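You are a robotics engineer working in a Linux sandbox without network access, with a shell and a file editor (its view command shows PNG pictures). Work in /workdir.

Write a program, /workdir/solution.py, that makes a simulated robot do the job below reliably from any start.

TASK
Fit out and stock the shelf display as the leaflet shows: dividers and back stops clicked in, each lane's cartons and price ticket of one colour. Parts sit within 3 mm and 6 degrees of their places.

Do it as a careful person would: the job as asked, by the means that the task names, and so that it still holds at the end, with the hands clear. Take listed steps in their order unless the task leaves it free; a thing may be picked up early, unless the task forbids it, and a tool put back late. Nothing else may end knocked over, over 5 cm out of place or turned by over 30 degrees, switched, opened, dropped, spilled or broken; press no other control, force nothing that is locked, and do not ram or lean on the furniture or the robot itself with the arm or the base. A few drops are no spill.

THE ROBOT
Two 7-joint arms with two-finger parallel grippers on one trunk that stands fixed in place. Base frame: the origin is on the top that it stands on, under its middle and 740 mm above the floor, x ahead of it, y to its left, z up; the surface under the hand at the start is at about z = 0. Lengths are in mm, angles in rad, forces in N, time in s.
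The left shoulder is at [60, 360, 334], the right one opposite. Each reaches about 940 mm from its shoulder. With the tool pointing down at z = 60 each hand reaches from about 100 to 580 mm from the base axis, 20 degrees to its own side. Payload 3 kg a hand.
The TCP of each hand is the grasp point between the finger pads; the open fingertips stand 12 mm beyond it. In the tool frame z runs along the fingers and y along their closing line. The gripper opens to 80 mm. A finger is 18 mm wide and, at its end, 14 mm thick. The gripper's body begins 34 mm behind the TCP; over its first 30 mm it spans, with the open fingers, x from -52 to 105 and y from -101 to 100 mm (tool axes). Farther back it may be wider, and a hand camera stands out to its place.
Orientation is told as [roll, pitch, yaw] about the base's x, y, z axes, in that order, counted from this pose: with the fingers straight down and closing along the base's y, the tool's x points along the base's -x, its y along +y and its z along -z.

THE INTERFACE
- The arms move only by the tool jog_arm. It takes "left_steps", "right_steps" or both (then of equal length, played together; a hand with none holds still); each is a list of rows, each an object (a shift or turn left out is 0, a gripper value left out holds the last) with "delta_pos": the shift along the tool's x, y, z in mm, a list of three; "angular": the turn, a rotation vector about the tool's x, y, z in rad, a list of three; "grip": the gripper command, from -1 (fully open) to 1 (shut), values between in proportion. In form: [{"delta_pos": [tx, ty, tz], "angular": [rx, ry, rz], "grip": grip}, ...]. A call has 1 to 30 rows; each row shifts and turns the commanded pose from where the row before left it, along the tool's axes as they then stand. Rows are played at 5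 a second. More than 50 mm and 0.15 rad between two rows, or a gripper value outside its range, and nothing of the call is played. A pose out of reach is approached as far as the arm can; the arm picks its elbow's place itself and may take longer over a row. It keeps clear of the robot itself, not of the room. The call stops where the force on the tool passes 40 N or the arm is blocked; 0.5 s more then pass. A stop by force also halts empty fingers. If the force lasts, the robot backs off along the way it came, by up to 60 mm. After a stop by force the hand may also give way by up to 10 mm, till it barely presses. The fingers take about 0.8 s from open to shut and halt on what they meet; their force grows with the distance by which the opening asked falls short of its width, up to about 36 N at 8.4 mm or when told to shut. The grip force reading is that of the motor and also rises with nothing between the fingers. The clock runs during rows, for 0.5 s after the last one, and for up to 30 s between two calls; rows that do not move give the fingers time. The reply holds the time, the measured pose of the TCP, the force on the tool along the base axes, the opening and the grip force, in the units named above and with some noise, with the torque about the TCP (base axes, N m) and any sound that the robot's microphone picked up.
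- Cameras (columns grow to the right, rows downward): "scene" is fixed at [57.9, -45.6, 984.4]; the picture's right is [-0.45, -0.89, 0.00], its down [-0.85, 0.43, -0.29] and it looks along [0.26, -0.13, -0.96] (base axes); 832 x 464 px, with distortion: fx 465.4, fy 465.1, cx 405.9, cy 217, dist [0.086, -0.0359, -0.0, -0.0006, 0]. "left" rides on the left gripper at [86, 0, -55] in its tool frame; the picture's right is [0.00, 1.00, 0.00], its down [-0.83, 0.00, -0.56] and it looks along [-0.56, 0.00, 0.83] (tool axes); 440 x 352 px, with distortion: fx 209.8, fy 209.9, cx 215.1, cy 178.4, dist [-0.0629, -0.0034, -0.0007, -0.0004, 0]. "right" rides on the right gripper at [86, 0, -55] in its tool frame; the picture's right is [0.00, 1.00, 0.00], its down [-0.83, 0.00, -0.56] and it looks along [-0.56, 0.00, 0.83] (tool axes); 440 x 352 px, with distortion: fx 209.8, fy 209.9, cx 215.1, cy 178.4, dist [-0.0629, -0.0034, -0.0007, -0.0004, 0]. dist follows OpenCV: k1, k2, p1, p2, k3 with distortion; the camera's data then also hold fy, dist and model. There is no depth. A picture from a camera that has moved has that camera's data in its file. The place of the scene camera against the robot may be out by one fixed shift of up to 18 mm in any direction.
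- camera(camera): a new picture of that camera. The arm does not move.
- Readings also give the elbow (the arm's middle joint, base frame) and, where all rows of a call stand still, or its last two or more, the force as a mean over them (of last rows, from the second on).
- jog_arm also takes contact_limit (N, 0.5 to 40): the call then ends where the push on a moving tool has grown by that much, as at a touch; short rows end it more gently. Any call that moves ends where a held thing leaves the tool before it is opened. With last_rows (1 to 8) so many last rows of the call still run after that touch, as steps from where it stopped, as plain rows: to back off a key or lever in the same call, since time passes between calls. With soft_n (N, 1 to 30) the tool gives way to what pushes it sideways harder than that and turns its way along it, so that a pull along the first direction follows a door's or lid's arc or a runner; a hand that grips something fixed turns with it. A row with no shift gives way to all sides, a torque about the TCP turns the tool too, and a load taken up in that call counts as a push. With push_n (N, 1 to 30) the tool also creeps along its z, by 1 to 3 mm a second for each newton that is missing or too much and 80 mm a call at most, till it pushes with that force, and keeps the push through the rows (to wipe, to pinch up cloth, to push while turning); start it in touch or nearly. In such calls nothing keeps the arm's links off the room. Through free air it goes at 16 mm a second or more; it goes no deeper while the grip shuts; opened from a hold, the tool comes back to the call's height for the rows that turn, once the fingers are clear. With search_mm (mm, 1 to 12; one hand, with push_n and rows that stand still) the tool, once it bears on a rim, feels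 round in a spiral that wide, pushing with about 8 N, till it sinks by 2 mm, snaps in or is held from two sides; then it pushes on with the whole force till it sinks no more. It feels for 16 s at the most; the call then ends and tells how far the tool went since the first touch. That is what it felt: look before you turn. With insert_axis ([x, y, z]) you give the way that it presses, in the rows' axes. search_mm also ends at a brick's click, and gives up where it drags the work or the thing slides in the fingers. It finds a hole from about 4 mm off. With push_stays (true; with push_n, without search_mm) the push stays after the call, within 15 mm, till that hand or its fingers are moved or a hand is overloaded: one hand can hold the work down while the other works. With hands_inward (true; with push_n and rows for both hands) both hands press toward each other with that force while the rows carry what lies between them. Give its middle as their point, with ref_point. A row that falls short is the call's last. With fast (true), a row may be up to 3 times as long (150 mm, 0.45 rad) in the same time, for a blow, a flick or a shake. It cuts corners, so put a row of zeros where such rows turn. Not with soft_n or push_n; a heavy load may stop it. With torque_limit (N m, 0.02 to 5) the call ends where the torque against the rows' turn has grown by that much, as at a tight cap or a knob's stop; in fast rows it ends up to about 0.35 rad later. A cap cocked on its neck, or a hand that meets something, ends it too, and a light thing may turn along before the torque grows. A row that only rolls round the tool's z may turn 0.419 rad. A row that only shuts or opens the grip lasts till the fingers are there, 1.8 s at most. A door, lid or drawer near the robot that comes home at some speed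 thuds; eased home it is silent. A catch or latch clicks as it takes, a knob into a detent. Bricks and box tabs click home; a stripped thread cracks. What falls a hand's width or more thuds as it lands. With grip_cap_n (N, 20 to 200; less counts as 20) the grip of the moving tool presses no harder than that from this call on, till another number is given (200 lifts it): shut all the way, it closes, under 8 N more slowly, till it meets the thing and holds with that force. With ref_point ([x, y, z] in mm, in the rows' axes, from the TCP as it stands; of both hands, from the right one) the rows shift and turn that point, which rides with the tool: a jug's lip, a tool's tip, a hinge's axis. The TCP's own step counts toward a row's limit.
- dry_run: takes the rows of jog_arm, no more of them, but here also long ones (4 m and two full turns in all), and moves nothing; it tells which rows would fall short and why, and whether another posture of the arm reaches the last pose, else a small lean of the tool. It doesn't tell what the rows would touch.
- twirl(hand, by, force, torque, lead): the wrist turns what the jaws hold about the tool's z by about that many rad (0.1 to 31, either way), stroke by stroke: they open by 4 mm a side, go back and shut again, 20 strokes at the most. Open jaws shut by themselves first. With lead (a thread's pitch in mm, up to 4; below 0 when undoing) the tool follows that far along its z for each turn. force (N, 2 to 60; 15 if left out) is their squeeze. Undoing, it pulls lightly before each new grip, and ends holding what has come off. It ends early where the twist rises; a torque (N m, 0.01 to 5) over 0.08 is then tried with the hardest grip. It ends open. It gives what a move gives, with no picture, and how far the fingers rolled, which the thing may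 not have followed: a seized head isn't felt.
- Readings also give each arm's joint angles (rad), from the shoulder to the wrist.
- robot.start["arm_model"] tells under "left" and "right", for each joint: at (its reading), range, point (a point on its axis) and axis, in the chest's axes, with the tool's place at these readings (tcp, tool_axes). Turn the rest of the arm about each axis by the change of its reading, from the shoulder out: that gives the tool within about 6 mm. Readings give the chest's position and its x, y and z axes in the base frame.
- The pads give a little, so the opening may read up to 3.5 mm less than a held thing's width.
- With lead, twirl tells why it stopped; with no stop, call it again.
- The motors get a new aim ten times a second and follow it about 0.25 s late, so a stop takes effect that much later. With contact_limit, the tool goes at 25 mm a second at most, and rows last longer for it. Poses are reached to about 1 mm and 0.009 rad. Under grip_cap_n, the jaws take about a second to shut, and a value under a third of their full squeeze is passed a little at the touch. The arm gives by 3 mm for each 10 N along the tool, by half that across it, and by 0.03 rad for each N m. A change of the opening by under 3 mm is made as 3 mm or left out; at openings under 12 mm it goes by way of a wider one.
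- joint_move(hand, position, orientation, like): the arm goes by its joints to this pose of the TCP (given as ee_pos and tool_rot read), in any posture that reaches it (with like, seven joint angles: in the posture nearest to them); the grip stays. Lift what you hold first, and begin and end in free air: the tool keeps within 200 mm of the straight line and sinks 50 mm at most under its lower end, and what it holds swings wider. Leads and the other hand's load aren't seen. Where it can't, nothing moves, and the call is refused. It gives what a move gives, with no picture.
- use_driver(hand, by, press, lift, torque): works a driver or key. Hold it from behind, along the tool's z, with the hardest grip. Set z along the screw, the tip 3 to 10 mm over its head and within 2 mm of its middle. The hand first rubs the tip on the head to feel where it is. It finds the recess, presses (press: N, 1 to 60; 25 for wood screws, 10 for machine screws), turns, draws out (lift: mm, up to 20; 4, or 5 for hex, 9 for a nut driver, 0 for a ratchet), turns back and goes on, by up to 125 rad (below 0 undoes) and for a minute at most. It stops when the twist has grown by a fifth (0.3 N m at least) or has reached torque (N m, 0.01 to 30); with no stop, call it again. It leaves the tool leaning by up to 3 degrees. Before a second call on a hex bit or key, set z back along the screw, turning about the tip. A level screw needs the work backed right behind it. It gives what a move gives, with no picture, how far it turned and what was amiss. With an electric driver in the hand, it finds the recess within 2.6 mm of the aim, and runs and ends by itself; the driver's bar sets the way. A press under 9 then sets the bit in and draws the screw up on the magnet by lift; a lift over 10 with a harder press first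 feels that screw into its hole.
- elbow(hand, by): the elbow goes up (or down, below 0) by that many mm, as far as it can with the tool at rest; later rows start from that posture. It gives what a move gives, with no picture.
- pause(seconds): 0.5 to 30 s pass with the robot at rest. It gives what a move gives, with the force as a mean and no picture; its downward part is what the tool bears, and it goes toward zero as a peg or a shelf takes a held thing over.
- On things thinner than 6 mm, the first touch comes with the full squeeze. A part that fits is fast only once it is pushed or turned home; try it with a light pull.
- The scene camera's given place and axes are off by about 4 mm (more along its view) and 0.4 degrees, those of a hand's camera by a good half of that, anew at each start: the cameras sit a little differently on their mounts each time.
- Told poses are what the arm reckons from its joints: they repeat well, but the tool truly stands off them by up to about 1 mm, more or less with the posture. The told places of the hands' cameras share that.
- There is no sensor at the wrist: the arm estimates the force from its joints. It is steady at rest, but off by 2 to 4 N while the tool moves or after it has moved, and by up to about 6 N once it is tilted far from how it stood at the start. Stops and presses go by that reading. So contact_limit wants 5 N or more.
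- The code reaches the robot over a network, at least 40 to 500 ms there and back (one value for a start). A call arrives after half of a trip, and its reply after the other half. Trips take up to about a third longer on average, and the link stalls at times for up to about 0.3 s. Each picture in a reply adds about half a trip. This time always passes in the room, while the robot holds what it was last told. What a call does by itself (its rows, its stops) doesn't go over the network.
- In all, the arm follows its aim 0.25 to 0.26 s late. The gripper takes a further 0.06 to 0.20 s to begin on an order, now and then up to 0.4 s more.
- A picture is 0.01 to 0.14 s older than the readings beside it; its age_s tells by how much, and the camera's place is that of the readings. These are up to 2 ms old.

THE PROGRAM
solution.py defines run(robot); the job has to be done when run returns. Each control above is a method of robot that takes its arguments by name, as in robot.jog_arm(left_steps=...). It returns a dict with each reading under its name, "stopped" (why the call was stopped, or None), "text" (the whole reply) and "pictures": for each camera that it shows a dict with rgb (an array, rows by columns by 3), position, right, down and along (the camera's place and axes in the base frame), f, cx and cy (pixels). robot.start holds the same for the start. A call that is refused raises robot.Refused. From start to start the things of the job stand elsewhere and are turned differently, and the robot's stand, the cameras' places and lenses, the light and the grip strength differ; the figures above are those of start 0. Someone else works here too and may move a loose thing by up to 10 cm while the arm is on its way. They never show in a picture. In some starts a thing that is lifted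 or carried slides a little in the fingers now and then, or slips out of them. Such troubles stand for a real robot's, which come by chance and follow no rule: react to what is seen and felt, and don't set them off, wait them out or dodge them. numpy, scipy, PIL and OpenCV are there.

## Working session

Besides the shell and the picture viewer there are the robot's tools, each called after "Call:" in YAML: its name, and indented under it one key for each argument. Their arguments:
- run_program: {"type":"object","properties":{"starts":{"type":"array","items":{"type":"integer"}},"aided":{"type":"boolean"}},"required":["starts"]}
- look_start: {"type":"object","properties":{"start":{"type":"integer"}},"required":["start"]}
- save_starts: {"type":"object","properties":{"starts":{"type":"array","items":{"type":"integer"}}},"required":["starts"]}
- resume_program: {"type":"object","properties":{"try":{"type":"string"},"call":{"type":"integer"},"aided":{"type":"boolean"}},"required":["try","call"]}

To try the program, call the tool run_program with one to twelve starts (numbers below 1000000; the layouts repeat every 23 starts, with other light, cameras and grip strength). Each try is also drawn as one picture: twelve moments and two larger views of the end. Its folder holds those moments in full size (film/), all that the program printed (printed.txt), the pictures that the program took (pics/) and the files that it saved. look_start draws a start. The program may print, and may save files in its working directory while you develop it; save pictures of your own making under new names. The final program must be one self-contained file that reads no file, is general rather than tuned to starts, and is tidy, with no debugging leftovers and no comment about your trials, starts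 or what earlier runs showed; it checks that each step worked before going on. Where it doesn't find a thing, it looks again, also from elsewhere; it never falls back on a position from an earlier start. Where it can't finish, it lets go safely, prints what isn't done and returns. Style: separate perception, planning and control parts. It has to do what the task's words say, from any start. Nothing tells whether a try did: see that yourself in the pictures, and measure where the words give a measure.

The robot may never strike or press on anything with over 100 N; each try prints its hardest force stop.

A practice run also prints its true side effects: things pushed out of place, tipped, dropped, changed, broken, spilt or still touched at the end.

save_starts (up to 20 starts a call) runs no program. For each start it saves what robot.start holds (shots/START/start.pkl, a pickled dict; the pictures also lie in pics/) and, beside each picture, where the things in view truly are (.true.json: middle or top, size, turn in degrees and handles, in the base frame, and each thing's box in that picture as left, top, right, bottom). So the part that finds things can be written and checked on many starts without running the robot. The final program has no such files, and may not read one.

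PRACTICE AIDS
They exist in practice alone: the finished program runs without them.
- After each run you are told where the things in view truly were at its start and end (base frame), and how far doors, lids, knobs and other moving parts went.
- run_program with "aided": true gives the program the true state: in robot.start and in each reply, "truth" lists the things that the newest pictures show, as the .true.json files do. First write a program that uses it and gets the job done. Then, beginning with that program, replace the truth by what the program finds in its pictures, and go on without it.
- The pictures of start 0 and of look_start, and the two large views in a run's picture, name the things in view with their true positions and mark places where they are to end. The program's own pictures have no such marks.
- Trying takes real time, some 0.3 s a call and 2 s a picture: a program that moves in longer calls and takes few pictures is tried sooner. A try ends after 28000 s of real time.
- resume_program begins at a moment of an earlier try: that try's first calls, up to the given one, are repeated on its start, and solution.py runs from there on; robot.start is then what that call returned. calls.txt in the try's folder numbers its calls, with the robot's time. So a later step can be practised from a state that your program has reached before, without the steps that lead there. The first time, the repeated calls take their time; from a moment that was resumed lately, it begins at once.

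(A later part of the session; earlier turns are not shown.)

```bash
cd /workdir; for s in 2 4; do echo "== $s"; python3 dev/tr.py 22 $s | grep -E '\*\*|HELD|J\(| S' | cut -c1-330; done
```

```text
== 2
158 back stop (319,-387) >(338,-140) c1.6 l lw4<0 g3.3 J([304.3 -389.8 120.5] [-0.7 1.4 -1.2] row 5 (left hand): the held thing left the tool; the commanded pose i) **back stop slipped out of the fingers **right arm was stopped (right hand): the arm was 
201 back stop (319,-389) >(338,-139) c1.6 l lw4<0 J([305.6 -388.1 89.6] [2.6 1.3 -0.1] ['hardest press of base, trunk or arm so far: 151 N', 'stops so far: 1') J([302.9 -389.9 88.3] [0 1.1 -0.5] ['hardest press of base, trunk or arm so far: 151 N', 'stops so far: 1']) J([304.2 -389.5 75.1] [1.6 1.1 0.2] ['hardest press of base, 
238 back stop (316,-462) >(338,-74) c2.7 l lw4<30 J([301.5 -457.8 91.3] [1.4 1.7 -1.9] ['hardest press of base, trunk or arm so far: 151 N', 'stops so far: 1') J([301.4 -457.6 90.1] [1.7 0.3 -1.3] ['hardest press of base, trunk or arm so far: 151 N', 'stops so far: 1') J([301.8 -458.3 80.9] [0.3 -1 0.8] ['hardest press of base, 
272 back stop (313,-274) >(338,-206) HANDOVER c8.6 l rw4<15 J([314.3 -279 60] [-0.4 1 -0.6] ['hardest press of base, trunk or arm so far: 151 N', 'stops so far: 1']) J([315.2 -279.4 62.7] [0.7 1.1 -0.3] ['hardest press of base, trunk or arm so far: 151 N', 'stops so far: 1') J([313.5 -279.4 52.5] [1.3 1.1 -0.8] ['hardest press o
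326 fence (257,-310) >(240,-139) c3.9 l lw3<30 J([257.7 -306.9 71.3] [2.3 -1.1 -1.6] ['hardest press of base, trunk or arm so far: 151 N', 'stops so far: 1) J([257.9 -304.9 72.8] [0.5 0.7 -0.8] ['hardest press of base, trunk or arm so far: 151 N', 'stops so far: 1') J([258.4 -304.8 58.6] [-0.1 -0.1 -1.2] ['hardest press of base,
358 fence (255,-385) >(240,-73) c4.3 l lw44<15 J([263.9 -385.9 67.6] [0.3 2.4 0.6] ['hardest press of base, trunk or arm so far: 151 N', 'stops so far: 1']) J([263.7 -386.3 67.5] [1.1 -0.2 -1.2] ['hardest press of base, trunk or arm so far: 151 N', 'stops so far: 1) J([263.6 -386.8 58.3] [0.5 1.8 -1.4] ['hardest press of base, t
390 fence (252,-460) >(239,-205) c6.7 r rw3<30 J([252.1 -468.5 72.6] [-0.7 0.8 2] ['hardest press of base, trunk or arm so far: 151 N', 'stops so far: 1']) J([252.6 -466.4 72.5] [-1.3 -0.3 1.3] ['hardest press of base, trunk or arm so far: 151 N', 'stops so far: 1) J([252.4 -467.4 58.5] [0 0.9 2.7] ['hardest press of base, trunk
429 orange carton (538,-498) >(301,-139) c2.5 r rw50<0 J([539.3 -498.3 101] [0 1.2 0.8] ['hardest press of base, trunk or arm so far: 151 N', 'stops so far: 1']) J([538.7 -497.8 101.2] [1 1.3 0.1] ['hardest press of base, trunk or arm so far: 151 N', 'stops so far: 1']) J([537.8 -497.2 90.2] [0.3 1.7 0.8] ['hardest press of base
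463 blue carton (550,-386) >(301,-73) c2.1 r rw34<0 J([551.8 -386.2 102.3] [0.1 -2.4 1.6] ['hardest press of base, trunk or arm so far: 151 N', 'stops so far: 1) J([550.1 -386.2 100.2] [1.2 -2.7 1.9] ['hardest press of base, trunk or arm so far: 151 N', 'stops so far: 1) J([551.4 -386.5 87.8] [0.5 0 2.7] ['hardest press of base,
498 green carton (441,-314) >(300,-205) c1.1 l lw34<0 J([440.8 -314 102.6] [-0.2 -0.4 -1.7] ['hardest press of base, trunk or arm so far: 151 N', 'stops so far: 1) J([441.1 -315.3 100.3] [0.3 2.5 -0.2] ['hardest press of base, trunk or arm so far: 151 N', 'stops so far: 1) J([441 -315.4 87.1] [-1 2.3 -1.8] ['hardest press of bas
539 orange carton (103,-232) >(460,-77) rest c8.0 l lw34<30 J([104.1 -228.5 104.5] [1.2 1.8 -0.6] ['hardest press of base, trunk or arm so far: 151 N', 'stops so far: 1) J([103.8 -228.1 104.6] [0.9 1 -0.7] ['hardest press of base, trunk or arm so far: 151 N', 'stops so far: 1']) J([103.5 -227.6 93.3] [1.8 1.6 -1.9] ['hardest pre
569 orange carton (460,-77) >(264,-140) c0.6 l lw50<0 J([460 -77 101.1] [1.3 0.3 0.2] ['hardest press of base, trunk or arm so far: 151 N', 'stops so far: 1']) J([460 -77 101] [2.7 -0.6 0.4] ['hardest press of base, trunk or arm so far: 151 N', 'stops so far: 1']) J([460.5 -76.8 90.3] [2.6 1.5 -1.7] ['hardest press of base, trun
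603 blue carton (191,-564) >(264,-73) c6.8 r rw50<15 J([192.9 -563 103.1] [0.6 -0.2 2] ['hardest press of base, trunk or arm so far: 151 N', 'stops so far: 1']) J([192.9 -563.1 103.2] [0.6 -0.1 2] ['hardest press of base, trunk or arm so far: 151 N', 'stops so far: 1']) J([192.6 -562.8 92.6] [0.8 0.4 0.6] ['hardest press of base
633 blue carton (185,-550) >(265,-72) c7.1 r rw50<8 J([186.1 -549.1 101.8] [1.1 -0.2 1.3] ['hardest press of base, trunk or arm so far: 151 N', 'stops so far: 1) J([185.7 -548.7 102.6] [2.6 0 0.3] ['hardest press of base, trunk or arm so far: 151 N', 'stops so far: 1']) J([185.5 -548.9 91] [2.7 0.8 -0.3] ['hardest press of base,
   658 re J([266.9 -73.7 174.6] [2.2 0.7 -0.7] ['hardest press of base, trunk or arm so far: 151 N', 'stops so far: 1') J([267 -74.1 108.5] [0.2 -1.5 -2.3] ['hardest press of base, trunk or arm so far: 151 N', 'stops so far: 1']) J([266.8 -73.8 175.7] [0.8 -0.7 -1.1] ['hardest press of base, trunk or arm so far: 151 N', 'stops s
678 green carton (403,-383) >(264,-205) c2.7 l lw50<8 J([403.4 -381.2 102.6] [1.7 1.2 -2.2] ['hardest press of base, trunk or arm so far: 151 N', 'stops so far: 1) J([403.8 -383.6 102.1] [1.8 0.3 -2] ['hardest press of base, trunk or arm so far: 151 N', 'stops so far: 1']) J([402.9 -382.9 91] [0.7 1.4 -0.4] ['hardest press of ba
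   710 re J([264.9 -205 173.2] [1 0.4 -1.8] ['hardest press of base, trunk or arm so far: 151 N', 'stops so far: 1']) T0.2,0.3,13.8 **green carton did not go home J([263.4 -205.6 124.7] [1.5 -0.4 -3] ['hardest press of base, trunk or arm so far: 151 N', 'stops so far: 1') J([265 -205.2 251.1] [1.7 1.6 -3.1] ['hardest press of ba
   723 re J([265.3 -205.7 174.7] [1 1.5 0.1] ['hardest press of base, trunk or arm so far: 151 N', 'stops so far: 1']) T0,0.2,12.2 **green carton did not go home J([263.1 -205.6 123.7] [2.2 0.4 -0.8] ['hardest press of base, trunk or arm so far: 151 N', 'stops so far: 1) J([265.5 -205.7 251.5] [1.3 0.8 -1.9] ['hardest press of b
   736 re J([265.9 -206 174.3] [0.4 -1.8 -1.6] ['hardest press of base, trunk or arm so far: 151 N', 'stops so far: 1') J([263.3 -206.8 108.6] [0.3 1.2 -0.1] ['hardest press of base, trunk or arm so far: 151 N', 'stops so far: 1) J([265.6 -205.8 174] [0.5 -0.1 -0.2] ['hardest press of base, trunk or arm so far: 151 N', 'stops so
755 orange ticket (205,-459) >(213,-139) c7.3 r rw48<50 J([218.2 -459.3 61.4] [1 0.5 3.2] ['hardest press of base, trunk or arm so far: 151 N', 'stops so far: 1']) J([213.7 -459.3 60.9] [0.7 0.1 2.4] ['hardest press of base, trunk or arm so far: 151 N', 'stops so far: 1']) J([213.8 -459.6 52.3] [-1.1 0.2 2.9] ['hardest press of 
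796 blue ticket (207,-384) >(216,-73) c5.6 l lw48<22 J([211.2 -384.6 61] [0.9 0.2 -1.6] ['hardest press of base, trunk or arm so far: 151 N', 'stops so far: 1']) J([211.1 -384.5 61.9] [1.4 1 -2.9] ['hardest press of base, trunk or arm so far: 151 N', 'stops so far: 1']) J([211.4 -384.7 48.5] [0.6 -0.7 -1.2] ['hardest press of ba
832 green ticket (209,-309) >(255,-384) rest c17.7 l lw48<4 J([213.7 -309.2 65.6] [0.8 0.8 -0.5] ['hardest press of base, trunk or arm so far: 151 N', 'stops so far: 1') J([214.4 -309.1 67.1] [1.2 1.8 -1.2] ['hardest press of base, trunk or arm so far: 151 N', 'stops so far: 1') J([214.5 -309.7 53.1] [1.5 0.7 -2.9] ['hardest pre
863 green ticket (255,-384) >(216,-206) c5.9 l lw48<4 J([258.5 -383.8 60.1] [1.8 2.7 -1] ['hardest press of base, trunk or arm so far: 151 N', 'stops so far: 1']) J([259.7 -384.3 58.9] [1.2 0.9 -0.8] ['hardest press of base, trunk or arm so far: 151 N', 'stops so far: 1') J([258.4 -384.4 51.1] [0.5 0.9 -1.3] ['hardest press of b
893 header (386,162) >(389,-139) c1.0 l lw4<0 J([386 162.6 154.9] [1.1 1.1 -2.1] ['hardest press of base, trunk or arm so far: 151 N', 'stops so far: 1']) J([386 161 156.2] [0.9 0.9 -1.8] ['hardest press of base, trunk or arm so far: 151 N', 'stops so far: 1']) J([386.8 161.8 145.8] [2.3 0.9 -0.3] ['hardest press of base, trunk 
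   920 re J([386.4 -141 156] [2.1 1.1 -0.8] ['hardest press of base, trunk or arm so far: 151 N', 'stops so far: 1']) T-0.6,0.1,18.7 S18.3 P18.3 **header did not go home J([382.7 -139.2 149.8] [0.4 1.3 -0.5] ['hardest press of base, trunk or arm so far: 151 N', 'stops so far: 1) J([384.6 -140.3 285.8] [2 3 -2.3] ['hardest press 
   932 re J([386.7 -141.5 156.2] [1.4 0.4 -2.1] ['hardest press of base, trunk or arm so far: 151 N', 'stops so far: 1) T0.1,0.1,18.4 P18.4 P18.3 **header did not go home J([386.4 -141.8 150.7] [0.7 0.1 -2.7] ['hardest press of base, trunk or arm so far: 151 N', 'stops so far: 1) J([384.7 -141.8 286.3] [1.6 1.9 -3] ['hardest pre
   944 re J([386.5 -141.8 156.5] [4.1 2 -2.3] ['hardest press of base, trunk or arm so far: 151 N', 'stops so far: 1']) T0.7,0.2,18.6 S18.1 P18.1 **header did not go home J([383 -138.5 148.5] [0.5 1.8 -3.2] ['hardest press of base, trunk or arm so far: 151 N', 'stops so far: 1']) J([384.4 -140.7 285] [-1 1 -3.3] ['hardest press 
   956 re J([386.2 161.6 140.5] [1.3 2.3 -1] ['hardest press of base, trunk or arm so far: 151 N', 'stops so far: 1']) J([386.2 162.7 140.1] [2 3.6 -1.9] ['hardest press of base, trunk or arm so far: 151 N', 'stops so far: 1']) J([385.4 161.9 140.1] [1 2.9 -2] ['hardest press of base, trunk or arm so far: 151 N', 'stops so far: 
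979 header (385,163) >(390,-140) c2.6 r rw4<0 J([381.9 163.1 147.7] [1.5 0.5 2.3] ['hardest press of base, trunk or arm so far: 151 N', 'stops so far: 1']) J([383 162.5 147.9] [0.8 0.5 1.5] ['hardest press of base, trunk or arm so far: 151 N', 'stops so far: 1']) J([383.3 163.5 137.6] [0.2 -1.5 3.7] ['hardest press of base, trun
== 4
192 back stop (239,-620) >(285,-326) c2.6 r rw4<30 g4.0 T-0.1,0.3,5.2 S0.2 P-1.1! V0.4,0.3,0,0,0,0.3m0.53
498 blue carton (404,-751) >(302,-398) c5.3 r rw50<8 g48.5 HELD[0.0,-0.4,0.7,0.2,-1.8,-0.1] T-0.2,0,-0.1 V-0.2,2.4,0,0,0,0.3m0.76
531 green carton (496,-535) >(430,-368) c2.3 r rw50<0 g48.5 T0.5,0.2,12.4 **green carton did not go home
580 orange ticket (113,-668) >(377,-429) c4.3 r rw48<8 g47.5 **thing has moved
   619 re **thing has moved
   635 re T0.5,0.3,6.8 S-0.5 V0,0,0,0,0,0m0.00
681 green ticket (147,-522) >(441,-414) c5.2 r rw48<14 g47.5 T0.4,0.6,-0.1 V0,5.3,0,0,0,0m0.33 **green ticket is not seen to stand as it was put
719 header (446,-39) >(338,-260) c1.1 l lw4<0 g4.0 **header needs another way down
   740 re T0.1,-0.8,19.8 S19.5 S19.1 **header did not go home
   752 re T-0.1,-0.6,19.1 S18.5 S8.5 **header did not go home
   764 re T-0.7,-0.2,18.4 P18.5 P18.5 **header did not go home
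792 header (446,-39) >(339,-264) c2.2 l lw4<0 g4.0 T0.4,-0.6,19.7 S-0.3 V0.1,2.8,0,0,0,-0.2m0.91 **header is not seen to stand as it was put
```

```bash
cd /workdir; python3 - <<'E'
import re
s=open('dev/trace.py').read()
s=s.replace("""    extra=s.reply['text'].split('chest axes')[-1].split('\\n')[1:]""","""    extra=[x for x in s.reply['text'].split('chest axes')[-1].split('\\n')[1:] if 'so far' not in x]""")
open('dev/trace.py','w').write(s)
E
sed -i "s/elif t.startswith('jog'): out/elif t.startswith('jog') and not re.search(r'\\\\] \\\\[.(hardest|stops so)',t): out/" dev/tr.py
dev/tx.sh 22 2 176 203 'hardest press' | head -40; ls runs/022_start2; grep -n -i wall start0/pics/*.json | head -3
```

```text
 177 317.7 PRINT refused 177 joint_move it found no way there; nothing moved [0 -0.9 0 2 0 1.2 0.]
 183 328.5 SETBACK the right arm was stopped (right hand): the arm was blocked (forearm on something outside); the commanded pose is now the measured one
 183 328.5 LOOK AGAIN [342 -371 234.] ['back stop']
 201 360.3 base [-0.7 0.3 -0.3 0 0 0.] m0.67 n1608
 201 360.3 locate6 fence [257.6 -309.7] [0.7 0.1 0 0 0 -0.6] m0.61 n261 t0.0 v3 | true [0.3 -0.6 0.] dyaw 0 tilt 0/0
 201 360.3 locate6 fence [255.1 -384.6] [0.9 0 0 0 0 0.3] m0.58 n261 t0.0 v3 | true [-0.1 -0.5 0.] dyaw -0 tilt 0/0
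 201 360.3 locate6 fence [252.6 -459.6] [0.7 -0.1 0 0 0 0.5] m0.52 n259 t0.0 v3 | true [-0.5 -0.7 0.] dyaw -1 tilt 0/0
 201 360.3 locate6 green ticket [209.6 -308.1] [0.9 0.3 0 0 0 -0.1] m0.70 n187 t0.8 v3 | true [0.1 -1 0.] dyaw -0 tilt 0/0
 201 360.3 locate6 blue ticket [207.1 -383.] [0.5 0.1 0 0 0 -0.1] m0.73 n187 t0.4 v3 | true [-0.2 -0.4 0.] dyaw 0 tilt 0/0
 201 360.3 locate6 orange ticket [204.7 -458.] [0.5 -0.1 0 0 0 -0.2] m0.64 n151 t0.4 v3 | true [-0.6 -0.5 0.] dyaw 0 tilt 0/0
 201 360.3 locate6 back stop [316.5 -462.1] [0.4 -0.1 0 0 0 -0.5] m0.61 n628 t1.0 v3 
 201 360.3 locate6 back stop [313.6 -274.1] [-0.1 0 0.4 0 0.7 0.] m0.59 n593 t1.0 v3 
 201 360.3 locate6 blue carton [550.8 -385.7] [-0.3 -0 0 0 0 0.] m0.80 n326 t0.9 v3 | true [0.2 -1 0.] dyaw -0 tilt 0/0
 201 360.3 locate6 orange carton [538.4 -496.9] [-0.6 1.3 0 0 0 1.1] m0.67 n313 t1.0 v3 | true [-0.7 -0.7 0.] dyaw -1 tilt 0/0
 201 360.3 locate6 green carton [441.2 -313.9] [0.1 0.7 0 0 0 1.5] m0.70 n404 t1.0 v3 | true [0 -0.5 0.] dyaw -1 tilt 0/0
 201 360.3 locate6 green carton [403.8 -382.8] [-0.1 -0.9 0 0 0 -0.5] m0.70 n463 t1.0 v3 | true [0.1 -0.4 0.] dyaw -1 tilt 0/0
 201 360.3 locate6F divider [304.5 -172.4] [-0.3 0.1 -0.1 -0 0.6 -0.1] m0.73 n374 t0.0 v3 | true [0.3 65.4 0.1] dyaw 0 tilt 0/1
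 201 360.3 locate6F divider [304.3 -238.4] [0.1 0.1 -0.1 -0 0.1 -0.1] m0.73 n476 t0.0 v3 | true [0.6 131.5 0.1] dyaw 0 tilt 0/0
 201 360.3 CHANGED back stop [319.6 -389.1 8 -92.1 0.] 
 201 360.3 CARRY back stop [319.6 -389.1 8 -92.1 0.] -> [338.6 -139.5 7 -90.2 0.] seat cost 1.6
 take left c1.3 w4 o18.0 tip[0 -15 42.] lean0 n2 h140 q[0.9 1.1 0.8 0.8 -0.7 1.4 -0.1]
 leave left c0.3 w4 o18.0 tip[0 -15 42.] lean0 n2 h140 q[0.8 0.2 0.3 2.1 -0.1 0.8 -0.4]
calls.txt
film
film.png
log.pkl
pics
printed.txt
shots.pkl
solution.py
states.pkl
trace.txt
```

```bash
cd /workdir; cat src/f_motion.py; grep -n "def bench_ends" -A32 src/e_finding.py
```

```text
# =============================================================================
# PLANNING: postures and ways through free space
# =============================================================================

PARKED = np.array([0.0, -0.9, 0.0, 2.0, 0.0, 1.2, 0.0])
JOINT_SWEEP = np.array([800.0, 800, 550, 600, 280, 280, 130])
SELF_PAIRS = ((0, 5), (0, 6), (0, 7), (1, 5), (1, 6), (1, 7), (2, 6), (2, 7), (3, 7))


class Space:
    """The room as one arm meets it, with the other arm at rest and, maybe, a load in the hand."""

    def __init__(self, hand, obstacles, other_joints, load=None):
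        self.hand, self.load = hand, load
        self.obstacles = obstacles + TRUNK
        self.radius, self.link = SPHERES[:, 3], SPHERE_LINK
        if load is not None:
            self.radius = np.concatenate([self.radius, load[:, 3]])
            self.link = np.concatenate([self.link, [HAND_LINK] * len(load)])
        self.other = sphere_places(other_hand(hand), other_joints)
        self.pairs = np.nonzero(sum(np.outer(self.link == a, self.link == b) for a, b in SELF_PAIRS))

    def clearance(self, joints, near_work=False):
        """Least distance for each posture. Near the work, the room of the hand itself is judged elsewhere."""
        places = sphere_places(self.hand, np.atleast_2d(joints), self.load)
        spared = (self.link == HAND_LINK) & near_work
        outer = (self.link >= 2) & ~spared
        room = (self.obstacles.distance(places[:, outer]).min(-1) - self.radius[outer]).min(-1)
        i, j = self.pairs
        own = np.linalg.norm(places[:, i] - places[:, j], axis=-1) - self.radius[i] - self.radius[j]
        own[:, (self.link[i] == 0) & spared[j]] = np.inf
        square = (places ** 2).sum(-1)[..., None] - 2 * places @ self.other.T + (self.other ** 2).sum(-1)
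        other = np.sqrt(np.maximum(square, 0)) - self.radius[:, None] - SPHERES[:, 3]
        other[:, np.outer(spared, np.isin(SPHERE_LINK, (0, HAND_LINK)))] = np.inf
        return np.minimum(room, np.minimum(own.min(-1), other.min((1, 2)) - 12.0))

    def line_is_free(self, a, b, margins):
        """Whether the straight way between two postures keeps the wanted room; less is asked near its ends."""
        length = np.linalg.norm((b - a) * JOINT_SWEEP)
        share = np.linspace(0, 1, int(length / 22) + 2)
        wanted = np.minimum(margins[1], np.minimum(margins[0] + 0.1 * share * length,
                                                   margins[2] + 0.1 * (1 - share) * length))
        for some in (slice(None, None, 6), slice(None)):
            if (self.clearance(a + share[some, None] * (b - a)) < wanted[some] - 0.5).any():
                return False
        return True

    def way(self, start, goal, rng, margin=25.0):
        """Postures that lead from start to goal by free straight lines, or None."""
        ends = np.minimum(self.clearance([start, goal]) - 2.0, margin)

        def free(a, b):
            at = [ends[0] if q is start else ends[1] if q is goal else margin for q in (a, b)]
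            return self.line_is_free(a, b, (at[0], margin, at[1]))

        if free(start, goal):
            return [goal]
        for rise in (60, 130, 220):
            raised = [follow(self.hand, q, shifted(tool_pose(self.hand, q), rise * Z))[0] for q in (start, goal)]
            chain = [start] + raised + [goal]
            if limit_margin(np.array(raised)).min() > 0.03 and all(map(free, chain, chain[1:])):
                return self._shortened(chain, free)[1:]
        chain = self._grow_trees(start, goal, free, rng)
        return chain and self._shortened(chain, free)[1:]

    @staticmethod
    def _shortened(chain, free):
        short, at = [chain[0]], 0
        while at < len(chain) - 1:
            at = next(k for k in range(len(chain) - 1, at, -1) if k == at + 1 or free(chain[at], chain[k]))
            short.append(chain[at])
        return short

    @staticmethod
    def _grow_trees(start, goal, free, rng):
        """Grows a random tree from either end till the two meet."""
        trees = [[(start, None)], [(goal, None)]]

        def nearest(tree, q):
            return int(np.argmin([np.linalg.norm((node - q) * JOINT_SWEEP) for node, _ in tree]))

        def trail(tree, k):
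            return [] if k is None else trail(tree, tree[k][1]) + [tree[k][0]]

        for turn in range(500):
            mine, theirs = trees[turn % 2], trees[1 - turn % 2]
            aim = start + rng.random() * (goal - start) + rng.normal(size=7) * (0.35 + turn / 400)
            aim = np.clip(aim, JOINT_LOW + 0.08, JOINT_HIGH - 0.08)
            k = nearest(mine, aim)
            step = aim - mine[k][0]
            node = mine[k][0] + step * min(1.0, 450 / np.linalg.norm(step * JOINT_SWEEP))
            if not free(mine[k][0], node):
                continue
            mine.append((node, k))
            k = nearest(theirs, node)
            if free(node, theirs[k][0]):
                chain = trail(mine, len(mine) - 1) + trail(theirs, k)[::-1]
                return chain[::-1] if turn % 2 else chain
        return None

    def rated_postures(self, tools, near_work=False, margin=8.0, start=None):
        """Postures at the last tool pose, and their costs, in which the arm has followed all the poses; best first."""
        joints = postures(self.hand, tools[0]) if start is None else start
        joints = joints[np.abs(joints[:, 2]) < 1.6]
        cost = np.zeros(len(joints))
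        for k, tool in enumerate(tools):
            if k and len(joints):
                joints, reached = follow(self.hand, joints, tool)
                keep = reached & (limit_margin(joints) > 0.04)
                joints, cost = joints[keep], cost[keep]
            if not len(joints):
                break
            room = self.clearance(joints, near_work)
            cost = np.maximum(cost, posture_cost(self.hand, joints) + 3 * np.exp(-np.maximum(room, 0) / 20))
            joints, cost = joints[room > margin], cost[room > margin]
        order = np.argsort(cost)
        return joints[order], cost[order]


def spheres_round(boxes):
    """Small spheres (x, y, z, radius) spread over the boxes."""
    points = [middle + grid_of(*[np.linspace(-h, h, int(h / 22) + 2) if h > 5 else [0.0] for h in half]) @ axes.T
              for middle, half, axes in zip(boxes.middle, boxes.half, boxes.axes)]
    return np.pad(np.vstack(points), ((0, 0), (0, 1)), constant_values=9.0)


def other_hand(hand):
    return HANDS[1 - HANDS.index(hand)]


def posture_cost(hand, joints):
    """Low for an upright elbow, far from joint limits and from stretched or singular postures."""
    agility = np.linalg.svd(jacobian(hand, link_frames(hand, joints)), compute_uv=False)[:, -1]
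    return (0.25 * joints[:, 2] ** 2 + 0.12 * joints[:, 4] ** 2 + 0.1 * joints[:, 0] ** 2
            + 3 * np.exp(-limit_margin(joints) / 0.12) + 4 * np.exp(-agility / 0.07))


def camera_pose(eye, heading, tilt):
    """A camera that looks down, tilted toward a heading, with the fingers on that side."""
    return pose(eye, rot_z(heading) @ rot_y(-tilt) @ np.array([[0.0, 1, 0], [1, 0, 0], [0, 0, -1]]))


def cameras_round(point, distance, heading):
    """Camera poses that show a point clear of the fingers, those nearest to the heading first."""
    for turn in (0, 0.35, -0.35, 0.7, -0.7):
        for tilt in (0.55, 0.35, 0.8):
            back = rot_z(heading + turn) @ rot_y(-tilt + 0.1) @ Z
            yield camera_pose(point + distance * back, heading + turn, tilt)
18:def bench_ends(views):
19-    """How far the bench's wood is seen to reach ahead and to the right."""
20-    wood = (np.nan_to_num(from_above(views, "wood")).max(0) > 0.6).astype(np.uint8)
21-    wood = cv2.morphologyEx(wood, cv2.MORPH_OPEN, np.ones((7, 7), np.uint8))
22-    _, labels, stats, _ = cv2.connectedComponentsWithStats(wood)
23-    wood = np.isin(labels, 1 + np.nonzero(stats[1:, cv2.CC_STAT_AREA] > 1500)[0])
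24-    if not wood.any():
25-        return 0.0, 0.0
26-    return MAP_POINTS[wood.sum(1) > 25, 0, 0].max(initial=0.0), MAP_POINTS[0, wood.sum(0) > 25, 1].min(initial=0.0)
27-
28-
29-def rough_mount(view, told):
30-    """A hand camera's place on its tool, from where a picture shows the finger pads."""
31-    view.camera, view.depth[:] = view.tool @ told, np.inf
32-    traces = Traces(view, pad_edges(view.opening).at(view.tool), reach=20)
33-    trials = grid_of(np.arange(-6.5, 6.6, 0.5), np.arange(-6.5, 6.6, 0.5), np.arange(-9, 11.1, 1.0))
34-    slope = -traces.sensitivity(view.eye)[:, :3] @ view.camera[:3, :3]
35-    return told @ pose(trials[traces.merit(trials @ slope.T).argmax()])
36-
37-
38-def calibrate(views, mounts, marks, others=Boxes(), pads=4.0):
39-    """The cameras' mounts that make all views agree on the finger pads and on marks given as (edges, pose)."""
40-    doubt = np.concatenate([[2.5, 2.5, 3.5, 0.005, 0.005, 0.005]] * 2 + [[3, 3, 0.03]] * len(marks))
41-    change = np.zeros(len(doubt))
42-
43-    def mount(hand):
44-        own = change[6 * HANDS.index(hand):][:6]
45-        return mounts[hand] @ pose(own[:3], rot_of(own[3:]))
46-
47-    for spread in (3, 2.5, 2, 1.5, 1.2, 1):
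48-        square, pull = np.diag(1 / doubt ** 2), -change / doubt ** 2
49-        for view in views:
50-            view.camera, depth = view.tool @ mount(view.hand), view.depth
```

```bash
cd /workdir; cat > /tmp/a.py <<'E'
exec(open('dev/load.py').read())
L=log((22,2))
for n,k,a,r in L:
    if 172<=n<=186:
        h=a.get('hand') or ('left' if 'left_steps' in a else 'right')
        q=np.array(r[h+'_joint angles'])
        S=sphere_places(h,q); m=(S[:,0]-SPHERES[:,3]); i=m.argmin()
        print(n,k,h,np.round(a.get('like',[0]),2),q.round(2),np.round(r[h+'_ee_pos']),np.round(r[h+'_elbow']),'minx %.0f link %d'%(m[i],SPHERE_LINK[i]),(r['stopped'] or '')[:40])
# the least x of the arms over all logs
import glob
for d in sorted(glob.glob('runs/022_*')):
    L=pickle.load(open(d+'/log.pkl','rb'))
    mn=[]
    for n,k,a,r in L:
        for h in HANDS:
            S=sphere_places(h,np.array(r[h+'_joint angles'])); mn.append(((S[:,0]-SPHERES[:,3]).min(),n,h))
    print(d,min(mn))
for s in range(23):
    try: st=start(s)
    except: continue
    print(s,[round((sphere_places(h,np.array(st[h+'_joint angles']))[:,0]-SPHERES[:,3]).min()) for h in HANDS],end='; ')
E
python3 /tmp/a.py
```

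```text
172 jog_arm left [0] [ 0.94  1.09  0.7   0.86 -0.62  1.35 -0.16] [ 304. -390.  201.] [201.  79. 424.] minx -82 link 0 
173 joint_move left [ 1.08  0.96  0.4   0.89 -0.29  1.35  1.39] [ 1.06  0.97  0.44  0.88 -0.32  1.36  1.4 ] [ 275. -390.  234.] [177.  78. 451.] minx -82 link 0 
175 joint_move left [ 0.8   0.5   0.33  1.16 -0.24  1.32  1.05] [ 0.78  0.5   0.36  1.17 -0.26  1.32  1.06] [ 452. -261.  440.] [196. 185. 573.] minx -82 link 0 
176 joint_move left [ 0.53  0.03  0.22  1.44 -0.16  1.28  0.7 ] [ 0.49  0.04  0.26  1.44 -0.16  1.28  0.7 ] [539. -48. 608.] [131. 298. 647.] minx -82 link 0 
177 joint_move left [ 0.27 -0.43  0.11  1.72 -0.08  1.24  0.35] [ 0.26 -0.43  0.11  1.72 -0.08  1.24  0.35] [506. 184. 722.] [  2. 366. 655.] minx -90 link 3 
178 joint_move left [ 0.13 -0.67  0.06  1.86 -0.04  1.22  0.17] [ 0.13 -0.66  0.06  1.86 -0.03  1.23  0.18] [452. 281. 755.] [-70. 372. 633.] minx -143 link 3 
179 joint_move left [ 0.  -0.9  0.   2.   0.   1.2  0. ] [ 0.  -0.9 -0.   2.   0.   1.2 -0. ] [381. 360. 770.] [-136.  361.  595.] minx -192 link 4 
180 joint_move right [ 0.21 -0.91 -0.38  2.48 -0.37  1.12 -0.89] [ 0.2  -0.91 -0.37  2.48 -0.36  1.12 -0.9 ] [ 418. -476.  500.] [-132. -431.  589.] minx -189 link 4 
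181 joint_move right [ 0.43 -0.93 -0.76  2.97 -0.74  1.05 -1.77] [ 0.41 -0.92 -0.75  2.97 -0.73  1.03 -1.78] [ 341. -428.  232.] [-113. -497.  575.] minx -172 link 3 
183 joint_move right [ 0.74 -1.04 -0.87  2.98 -0.79  1.11 -3.59] [ 0.72 -1.07 -0.9   2.97 -0.83  1.15 -3.18] [ 342. -371.  234.] [ -88. -575.  530.] minx -156 link 3 stopped (right hand): the arm was blocke
184 joint_move right [ 0.48 -1.01 -0.6   2.64 -0.56  1.17 -2.12] [ 0.48 -1.01 -0.59  2.64 -0.55  1.17 -2.13] [ 405. -447.  406.] [-124. -506.  561.] minx -185 link 3 
185 joint_move right [ 0.24 -0.96 -0.3   2.32 -0.28  1.18 -1.06] [ 0.22 -0.96 -0.29  2.33 -0.26  1.18 -1.07] [ 409. -449.  601.] [-142. -430.  581.] minx -199 link 3 
186 joint_move right [ 0.  -0.9 -0.   2.   0.   1.2  0. ] [-0.  -0.9  0.   2.   0.   1.2 -0. ] [ 382. -360.  770.] [-137. -359.  595.] minx -193 link 4 
runs/022_start0 (np.float64(-309.16916617132375), 433, 'left')
runs/022_start1 (np.float64(-258.2183448479542), 324, 'right')
runs/022_start2 (np.float64(-248.72760960147156), 1012, 'right')
runs/022_start3 (np.float64(-260.2843461654187), 478, 'right')
runs/022_start4 (np.float64(-244.70340698206078), 841, 'right')
runs/022_start5 (np.float64(-320.57654934578983), 103, 'left')
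runs/022_start6 (np.float64(-192.74549529563959), 3, 'right')
runs/022_start7 (np.float64(-325.86110139186155), 424, 'right')
runs/022_start8 (np.float64(-256.94373578636515), 707, 'right')
runs/022_start9 (np.float64(-210.9766008502284), 5, 'right')
0 [-82, -187]; 1 [-82, -82]; 2 [-82, -82]; 3 [-82, -217]; 4 [-82, -82]; 5 [-82, -121]; 6 [-82, -82]; 7 [-82, -167]; 8 [-82, -172]; 9 [-82, -82]; 10 [-82, -82]; 11 [-82, -82]; 12 [-82, -82]; 13 [-82, -114]; 14 [-82, -115]; 15 [-82, -82]; 16 [-82, -89]; 17 [-82, -82]; 18 [-82, -82]; 19 [-82, -82]; 20 [-82, -82]; 21 [-82, -91]; 22 [-82, -82]; 
```

View /workdir/runs/022_start2/film.png

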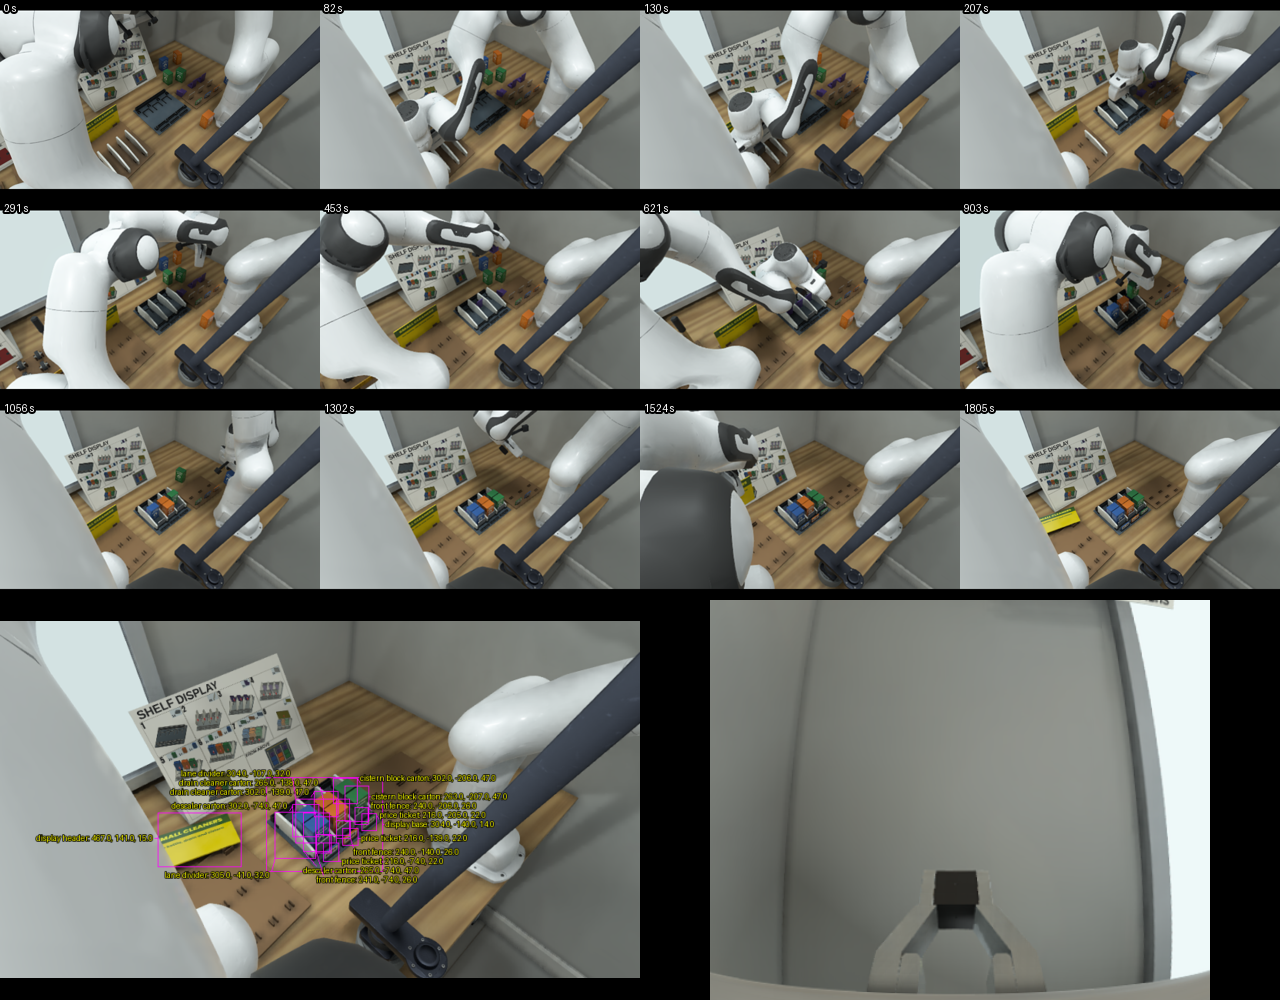

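```bash
cd /workdir; cat > /tmp/a.py <<'E'
exec(open('dev/load.py').read())
L=log((22,2)); R=Run((22,2)); W=R.place(183); print(W.right,W.ahead)
for n,k,a,r in L:
    if 181<=n<=183:
        for q in (np.array(a['like']),np.array(r['right_joint angles'])):
            S=sphere_places('right',q); m=(S[:,1]-SPHERES[:,3]); i=m.argmin(); print(n,m[i].round(),SPHERE_LINK[i],S[i].round(),SPHERES[i])
        print(r['text'][:300] if n==183 else '')
for d in range(10):
    L=log((22,d)); W=Run((22,d)).place(100)
    mn=[]
    for n,k,a,r in L:
        for h in HANDS:
            S=sphere_places(h,np.array(r[h+'_joint angles'])); mn.append((round((S[:,1]-SPHERES[:,3]).min()-W.right),n,h))
    print(d,W.right,W.ahead,sorted(mn)[:3])
# deviation of reached posture from like
for d in range(10):
    L=log((22,d)); dev=[]
    for n,k,a,r in L:
        if k=='joint_move' and not r['stopped']:
            h=a['hand']; dev.append(np.linalg.norm(sphere_places(h,np.array(a['like']))-sphere_places(h,np.array(r[h+'_joint angles'])),axis=1).max())
    print(d,np.percentile(dev,[50,90,99,100]).round())
E
python3 /tmp/a.py; grep -n "wall" runs/022_start2/printed.txt runs/022_start2/calls.txt | head
```

```text
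-692.0 746.341466283809
181 -606.0 4 [-118. -552.  538.] [  0. -60.   0.  54.]
181 -602.0 4 [-118. -548.  542.] [  0. -60.   0.  54.]

183 -671.0 4 [ -71. -617.  499.] [  0. -60.   0.  54.]
183 -672.0 4 [ -80. -618.  489.] [  0. -60.   0.  54.]
t: 328.5
left_ee_pos: [381.3, 359.9, 770.4]
left_tool_rot: [0.002, -0.84, -0.005]
left_force: [1.0, 1.9, -2.7]
left_torque: [-0.05, -0.05, -0.18]
left_finger_gap: 0.0
left_gripper_force: 24.5
left_joint angles: [0.002, -0.899, -0.002, 2.0, 0.0, 1.203, -0.003]
left_elbow: [-136.1, 360.9, 594.9]
right
0 -692.0 740.0 [(32, 387, 'right'), (33, 382, 'right'), (33, 383, 'right')]
1 -692.0 744.0 [(21, 1, 'right'), (21, 2, 'right'), (28, 621, 'right')]
2 -692.0 746.341466283809 [(14, 642, 'right'), (15, 643, 'right'), (16, 628, 'right')]
3 -592.0 740.0 [(22, 1, 'right'), (28, 610, 'right'), (28, 621, 'right')]
4 -892.0 748.0 [(2, 1, 'right'), (2, 2, 'right'), (42, 600, 'right')]
5 -692.0 740.0 [(25, 624, 'right'), (29, 502, 'right'), (30, 504, 'right')]
6 -692.0 744.0 [(11, 485, 'right'), (11, 488, 'right'), (11, 490, 'right')]
7 -692.0 744.0 [(15, 265, 'right'), (15, 267, 'right'), (15, 268, 'right')]
8 -792.0 744.0 [(19, 387, 'right'), (19, 395, 'right'), (20, 390, 'right')]
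9 -892.0 736.0 [(-5, 602, 'right'), (-4, 603, 'right'), (-4, 605, 'right')]
0 [ 2.  8. 16. 27.]
1 [ 2. 11. 21. 26.]
2 [  2.   8.  37. 117.]
3 [  2.   7.  18. 114.]
4 [  2.  12.  31. 108.]
5 [ 3. 10. 23. 36.]
6 [ 3. 11. 20. 24.]
7 [ 3. 14. 34. 61.]
8 [  2.   7.  29. 203.]
9 [  3.  12.  35. 113.]
```

```bash
cd /workdir; cat > /tmp/a.py <<'E'
exec(open('dev/load.py').read())
rows=[]
for d in range(10):
    L=log((22,d)); prev=None
    for n,k,a,r in L:
        if k=='joint_move' and not r['stopped']:
            h=a['hand']; like=np.array(a['like']); q=np.array(r[h+'_joint angles'])
            dev=np.linalg.norm(sphere_places(h,like)-sphere_places(h,q),axis=1).max()
            rows.append((dev,d,n,h,like,q,np.array(prev[h+'_joint angles']) if prev else q))
        prev=r
rows.sort(key=lambda x:-x[0])
for dev,d,n,h,like,q,p in rows[:22]: print(round(dev),d,n,h[0],like.round(2),(q-like).round(2),'lm %.2f'%limit_margin(like))
dev=np.array([r[0] for r in rows]); lm=np.array([limit_margin(r[4]) for r in rows])
for lo,hi in ((0,.08),(.08,.12),(.12,.2),(.2,.4),(.4,9)):
    s=(lm>=lo)&(lm<hi); print(lo,hi,s.sum(),np.percentile(dev[s],[50,90,99,100]).round())
E
python3 /tmp/a.py
```

```text
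203 8 780 r [-0.49 -1.37  0.68  2.7  -1.55  0.02  0.05] [ 0.58  0.35 -0.22  0.02 -0.19  0.58 -0.09] lm 0.34
153 8 781 r [-0.39 -1.28  0.55  2.56 -1.24  0.26  0.04] [ 0.48  0.24 -0.14 -0.03 -0.34  0.44  0.11] lm 0.45
117 2 608 r [-0.45 -0.85  0.15  2.2  -0.69  0.74 -0.85] [ 0.53  0.02 -0.24 -0.05 -0.4   0.27  0.22] lm 0.84
114 3 607 r [-0.39 -0.93  0.23  2.2  -0.59  0.79 -0.68] [ 0.49  0.06 -0.19 -0.05 -0.4   0.25  0.24] lm 0.80
113 9 4 r [-0.57 -1.05 -0.26  2.1  -0.44  1.76 -1.03] [-0.44  0.07  0.12  0.02  0.23 -0.11 -0.27] lm 0.68
108 4 4 r [-0.59 -1.05 -0.25  2.1  -0.43  1.76 -1.03] [-0.42  0.06  0.12  0.02  0.23 -0.1  -0.26] lm 0.68
108 8 503 r [-0.95 -0.95  0.2   2.32 -0.33  0.98 -0.04] [ 0.44  0.04 -0.21 -0.04 -0.35  0.16  0.26] lm 0.72
61 7 423 r [ 0.17 -1.65  0.59  2.96  1.15  1.59 -0.45] [ 0.15  0.09 -0.04  0.01 -0.08 -0.15  0.06] lm 0.08
48 2 631 r [-1.56 -1.64  1.54  2.7   0.85  1.22 -0.44] [ 0.01  0.14 -0.02  0.01 -0.11 -0.09  0.09] lm 0.09
42 2 628 r [-1.85 -1.49  1.14  2.95  0.91  1.46 -2.01] [ 0.06  0.1  -0.05  0.01 -0.07 -0.09  0.07] lm 0.08
39 9 591 r [-2.26  1.    2.65  2.41 -0.27  1.87 -2.55] [ 0.12  0.06 -0.06 -0.01 -0.05  0.03  0.1 ] lm 0.21
37 7 715 r [-0.36  0.    1.66  2.19 -0.73  1.34  0.65] [ 0.06 -0.12 -0.1   0.01  0.1  -0.06 -0.08] lm 0.85
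37 9 474 r [-2.27  0.96  2.65  2.4  -0.33  1.76 -2.58] [ 0.12  0.06 -0.06 -0.01 -0.06  0.04  0.09] lm 0.22
36 5 110 l [-0.15 -1.58  1.12  2.96  1.09  1.63 -2.09] [ 0.05  0.09 -0.03  0.01 -0.05 -0.09  0.05] lm 0.07
36 8 752 r [-0.24 -1.02  0.69  2.96 -1.78 -0.5  -0.7 ] [ 0.1   0.08 -0.06 -0.03 -0.13  0.1   0.11] lm 0.08
36 7 460 r [-0.14 -1.49  1.09  2.97  1.03  1.54 -2.09] [ 0.05  0.09 -0.04  0.01 -0.05 -0.09  0.04] lm 0.06
35 2 630 r [-1.62 -1.26  1.17  2.8   0.37  1.78 -0.93] [ 0.05  0.09 -0.05  0.01 -0.05 -0.03  0.08] lm 0.24
35 7 424 r [ 0.28 -1.62  1.13  2.97  0.89  1.66 -1.69] [ 0.05  0.09 -0.04  0.01 -0.05 -0.07  0.06] lm 0.06
33 4 403 r [ 0.06  0.01  0.57  1.81 -0.4   1.79 -1.26] [ 0.45 -0.   -0.46 -0.    0.01 -0.   -0.  ] lm 0.91
31 4 843 r [ 0.9  -1.26 -0.95  2.97 -0.88  1.4   0.75] [ 0.06 -0.07 -0.04 -0.01 -0.05  0.07  0.05] lm 0.06
30 4 850 r [ 0.9  -1.27 -0.95  2.97 -0.88  1.4   0.75] [ 0.05 -0.07 -0.04 -0.01 -0.05  0.06  0.05] lm 0.06
30 2 627 r [-1.45 -1.18  1.37  2.96  0.54  1.04 -2.13] [ 0.03  0.08 -0.05  0.01 -0.09 -0.04  0.08] lm 0.08
0 0.08 38 [11. 32. 36. 36.]
0.08 0.12 68 [ 5. 19. 52. 61.]
0.12 0.2 197 [ 4. 16. 26. 28.]
0.2 0.4 421 [  3.  12.  28. 203.]
0.4 9 1959 [  2.   8.  20. 153.]
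```

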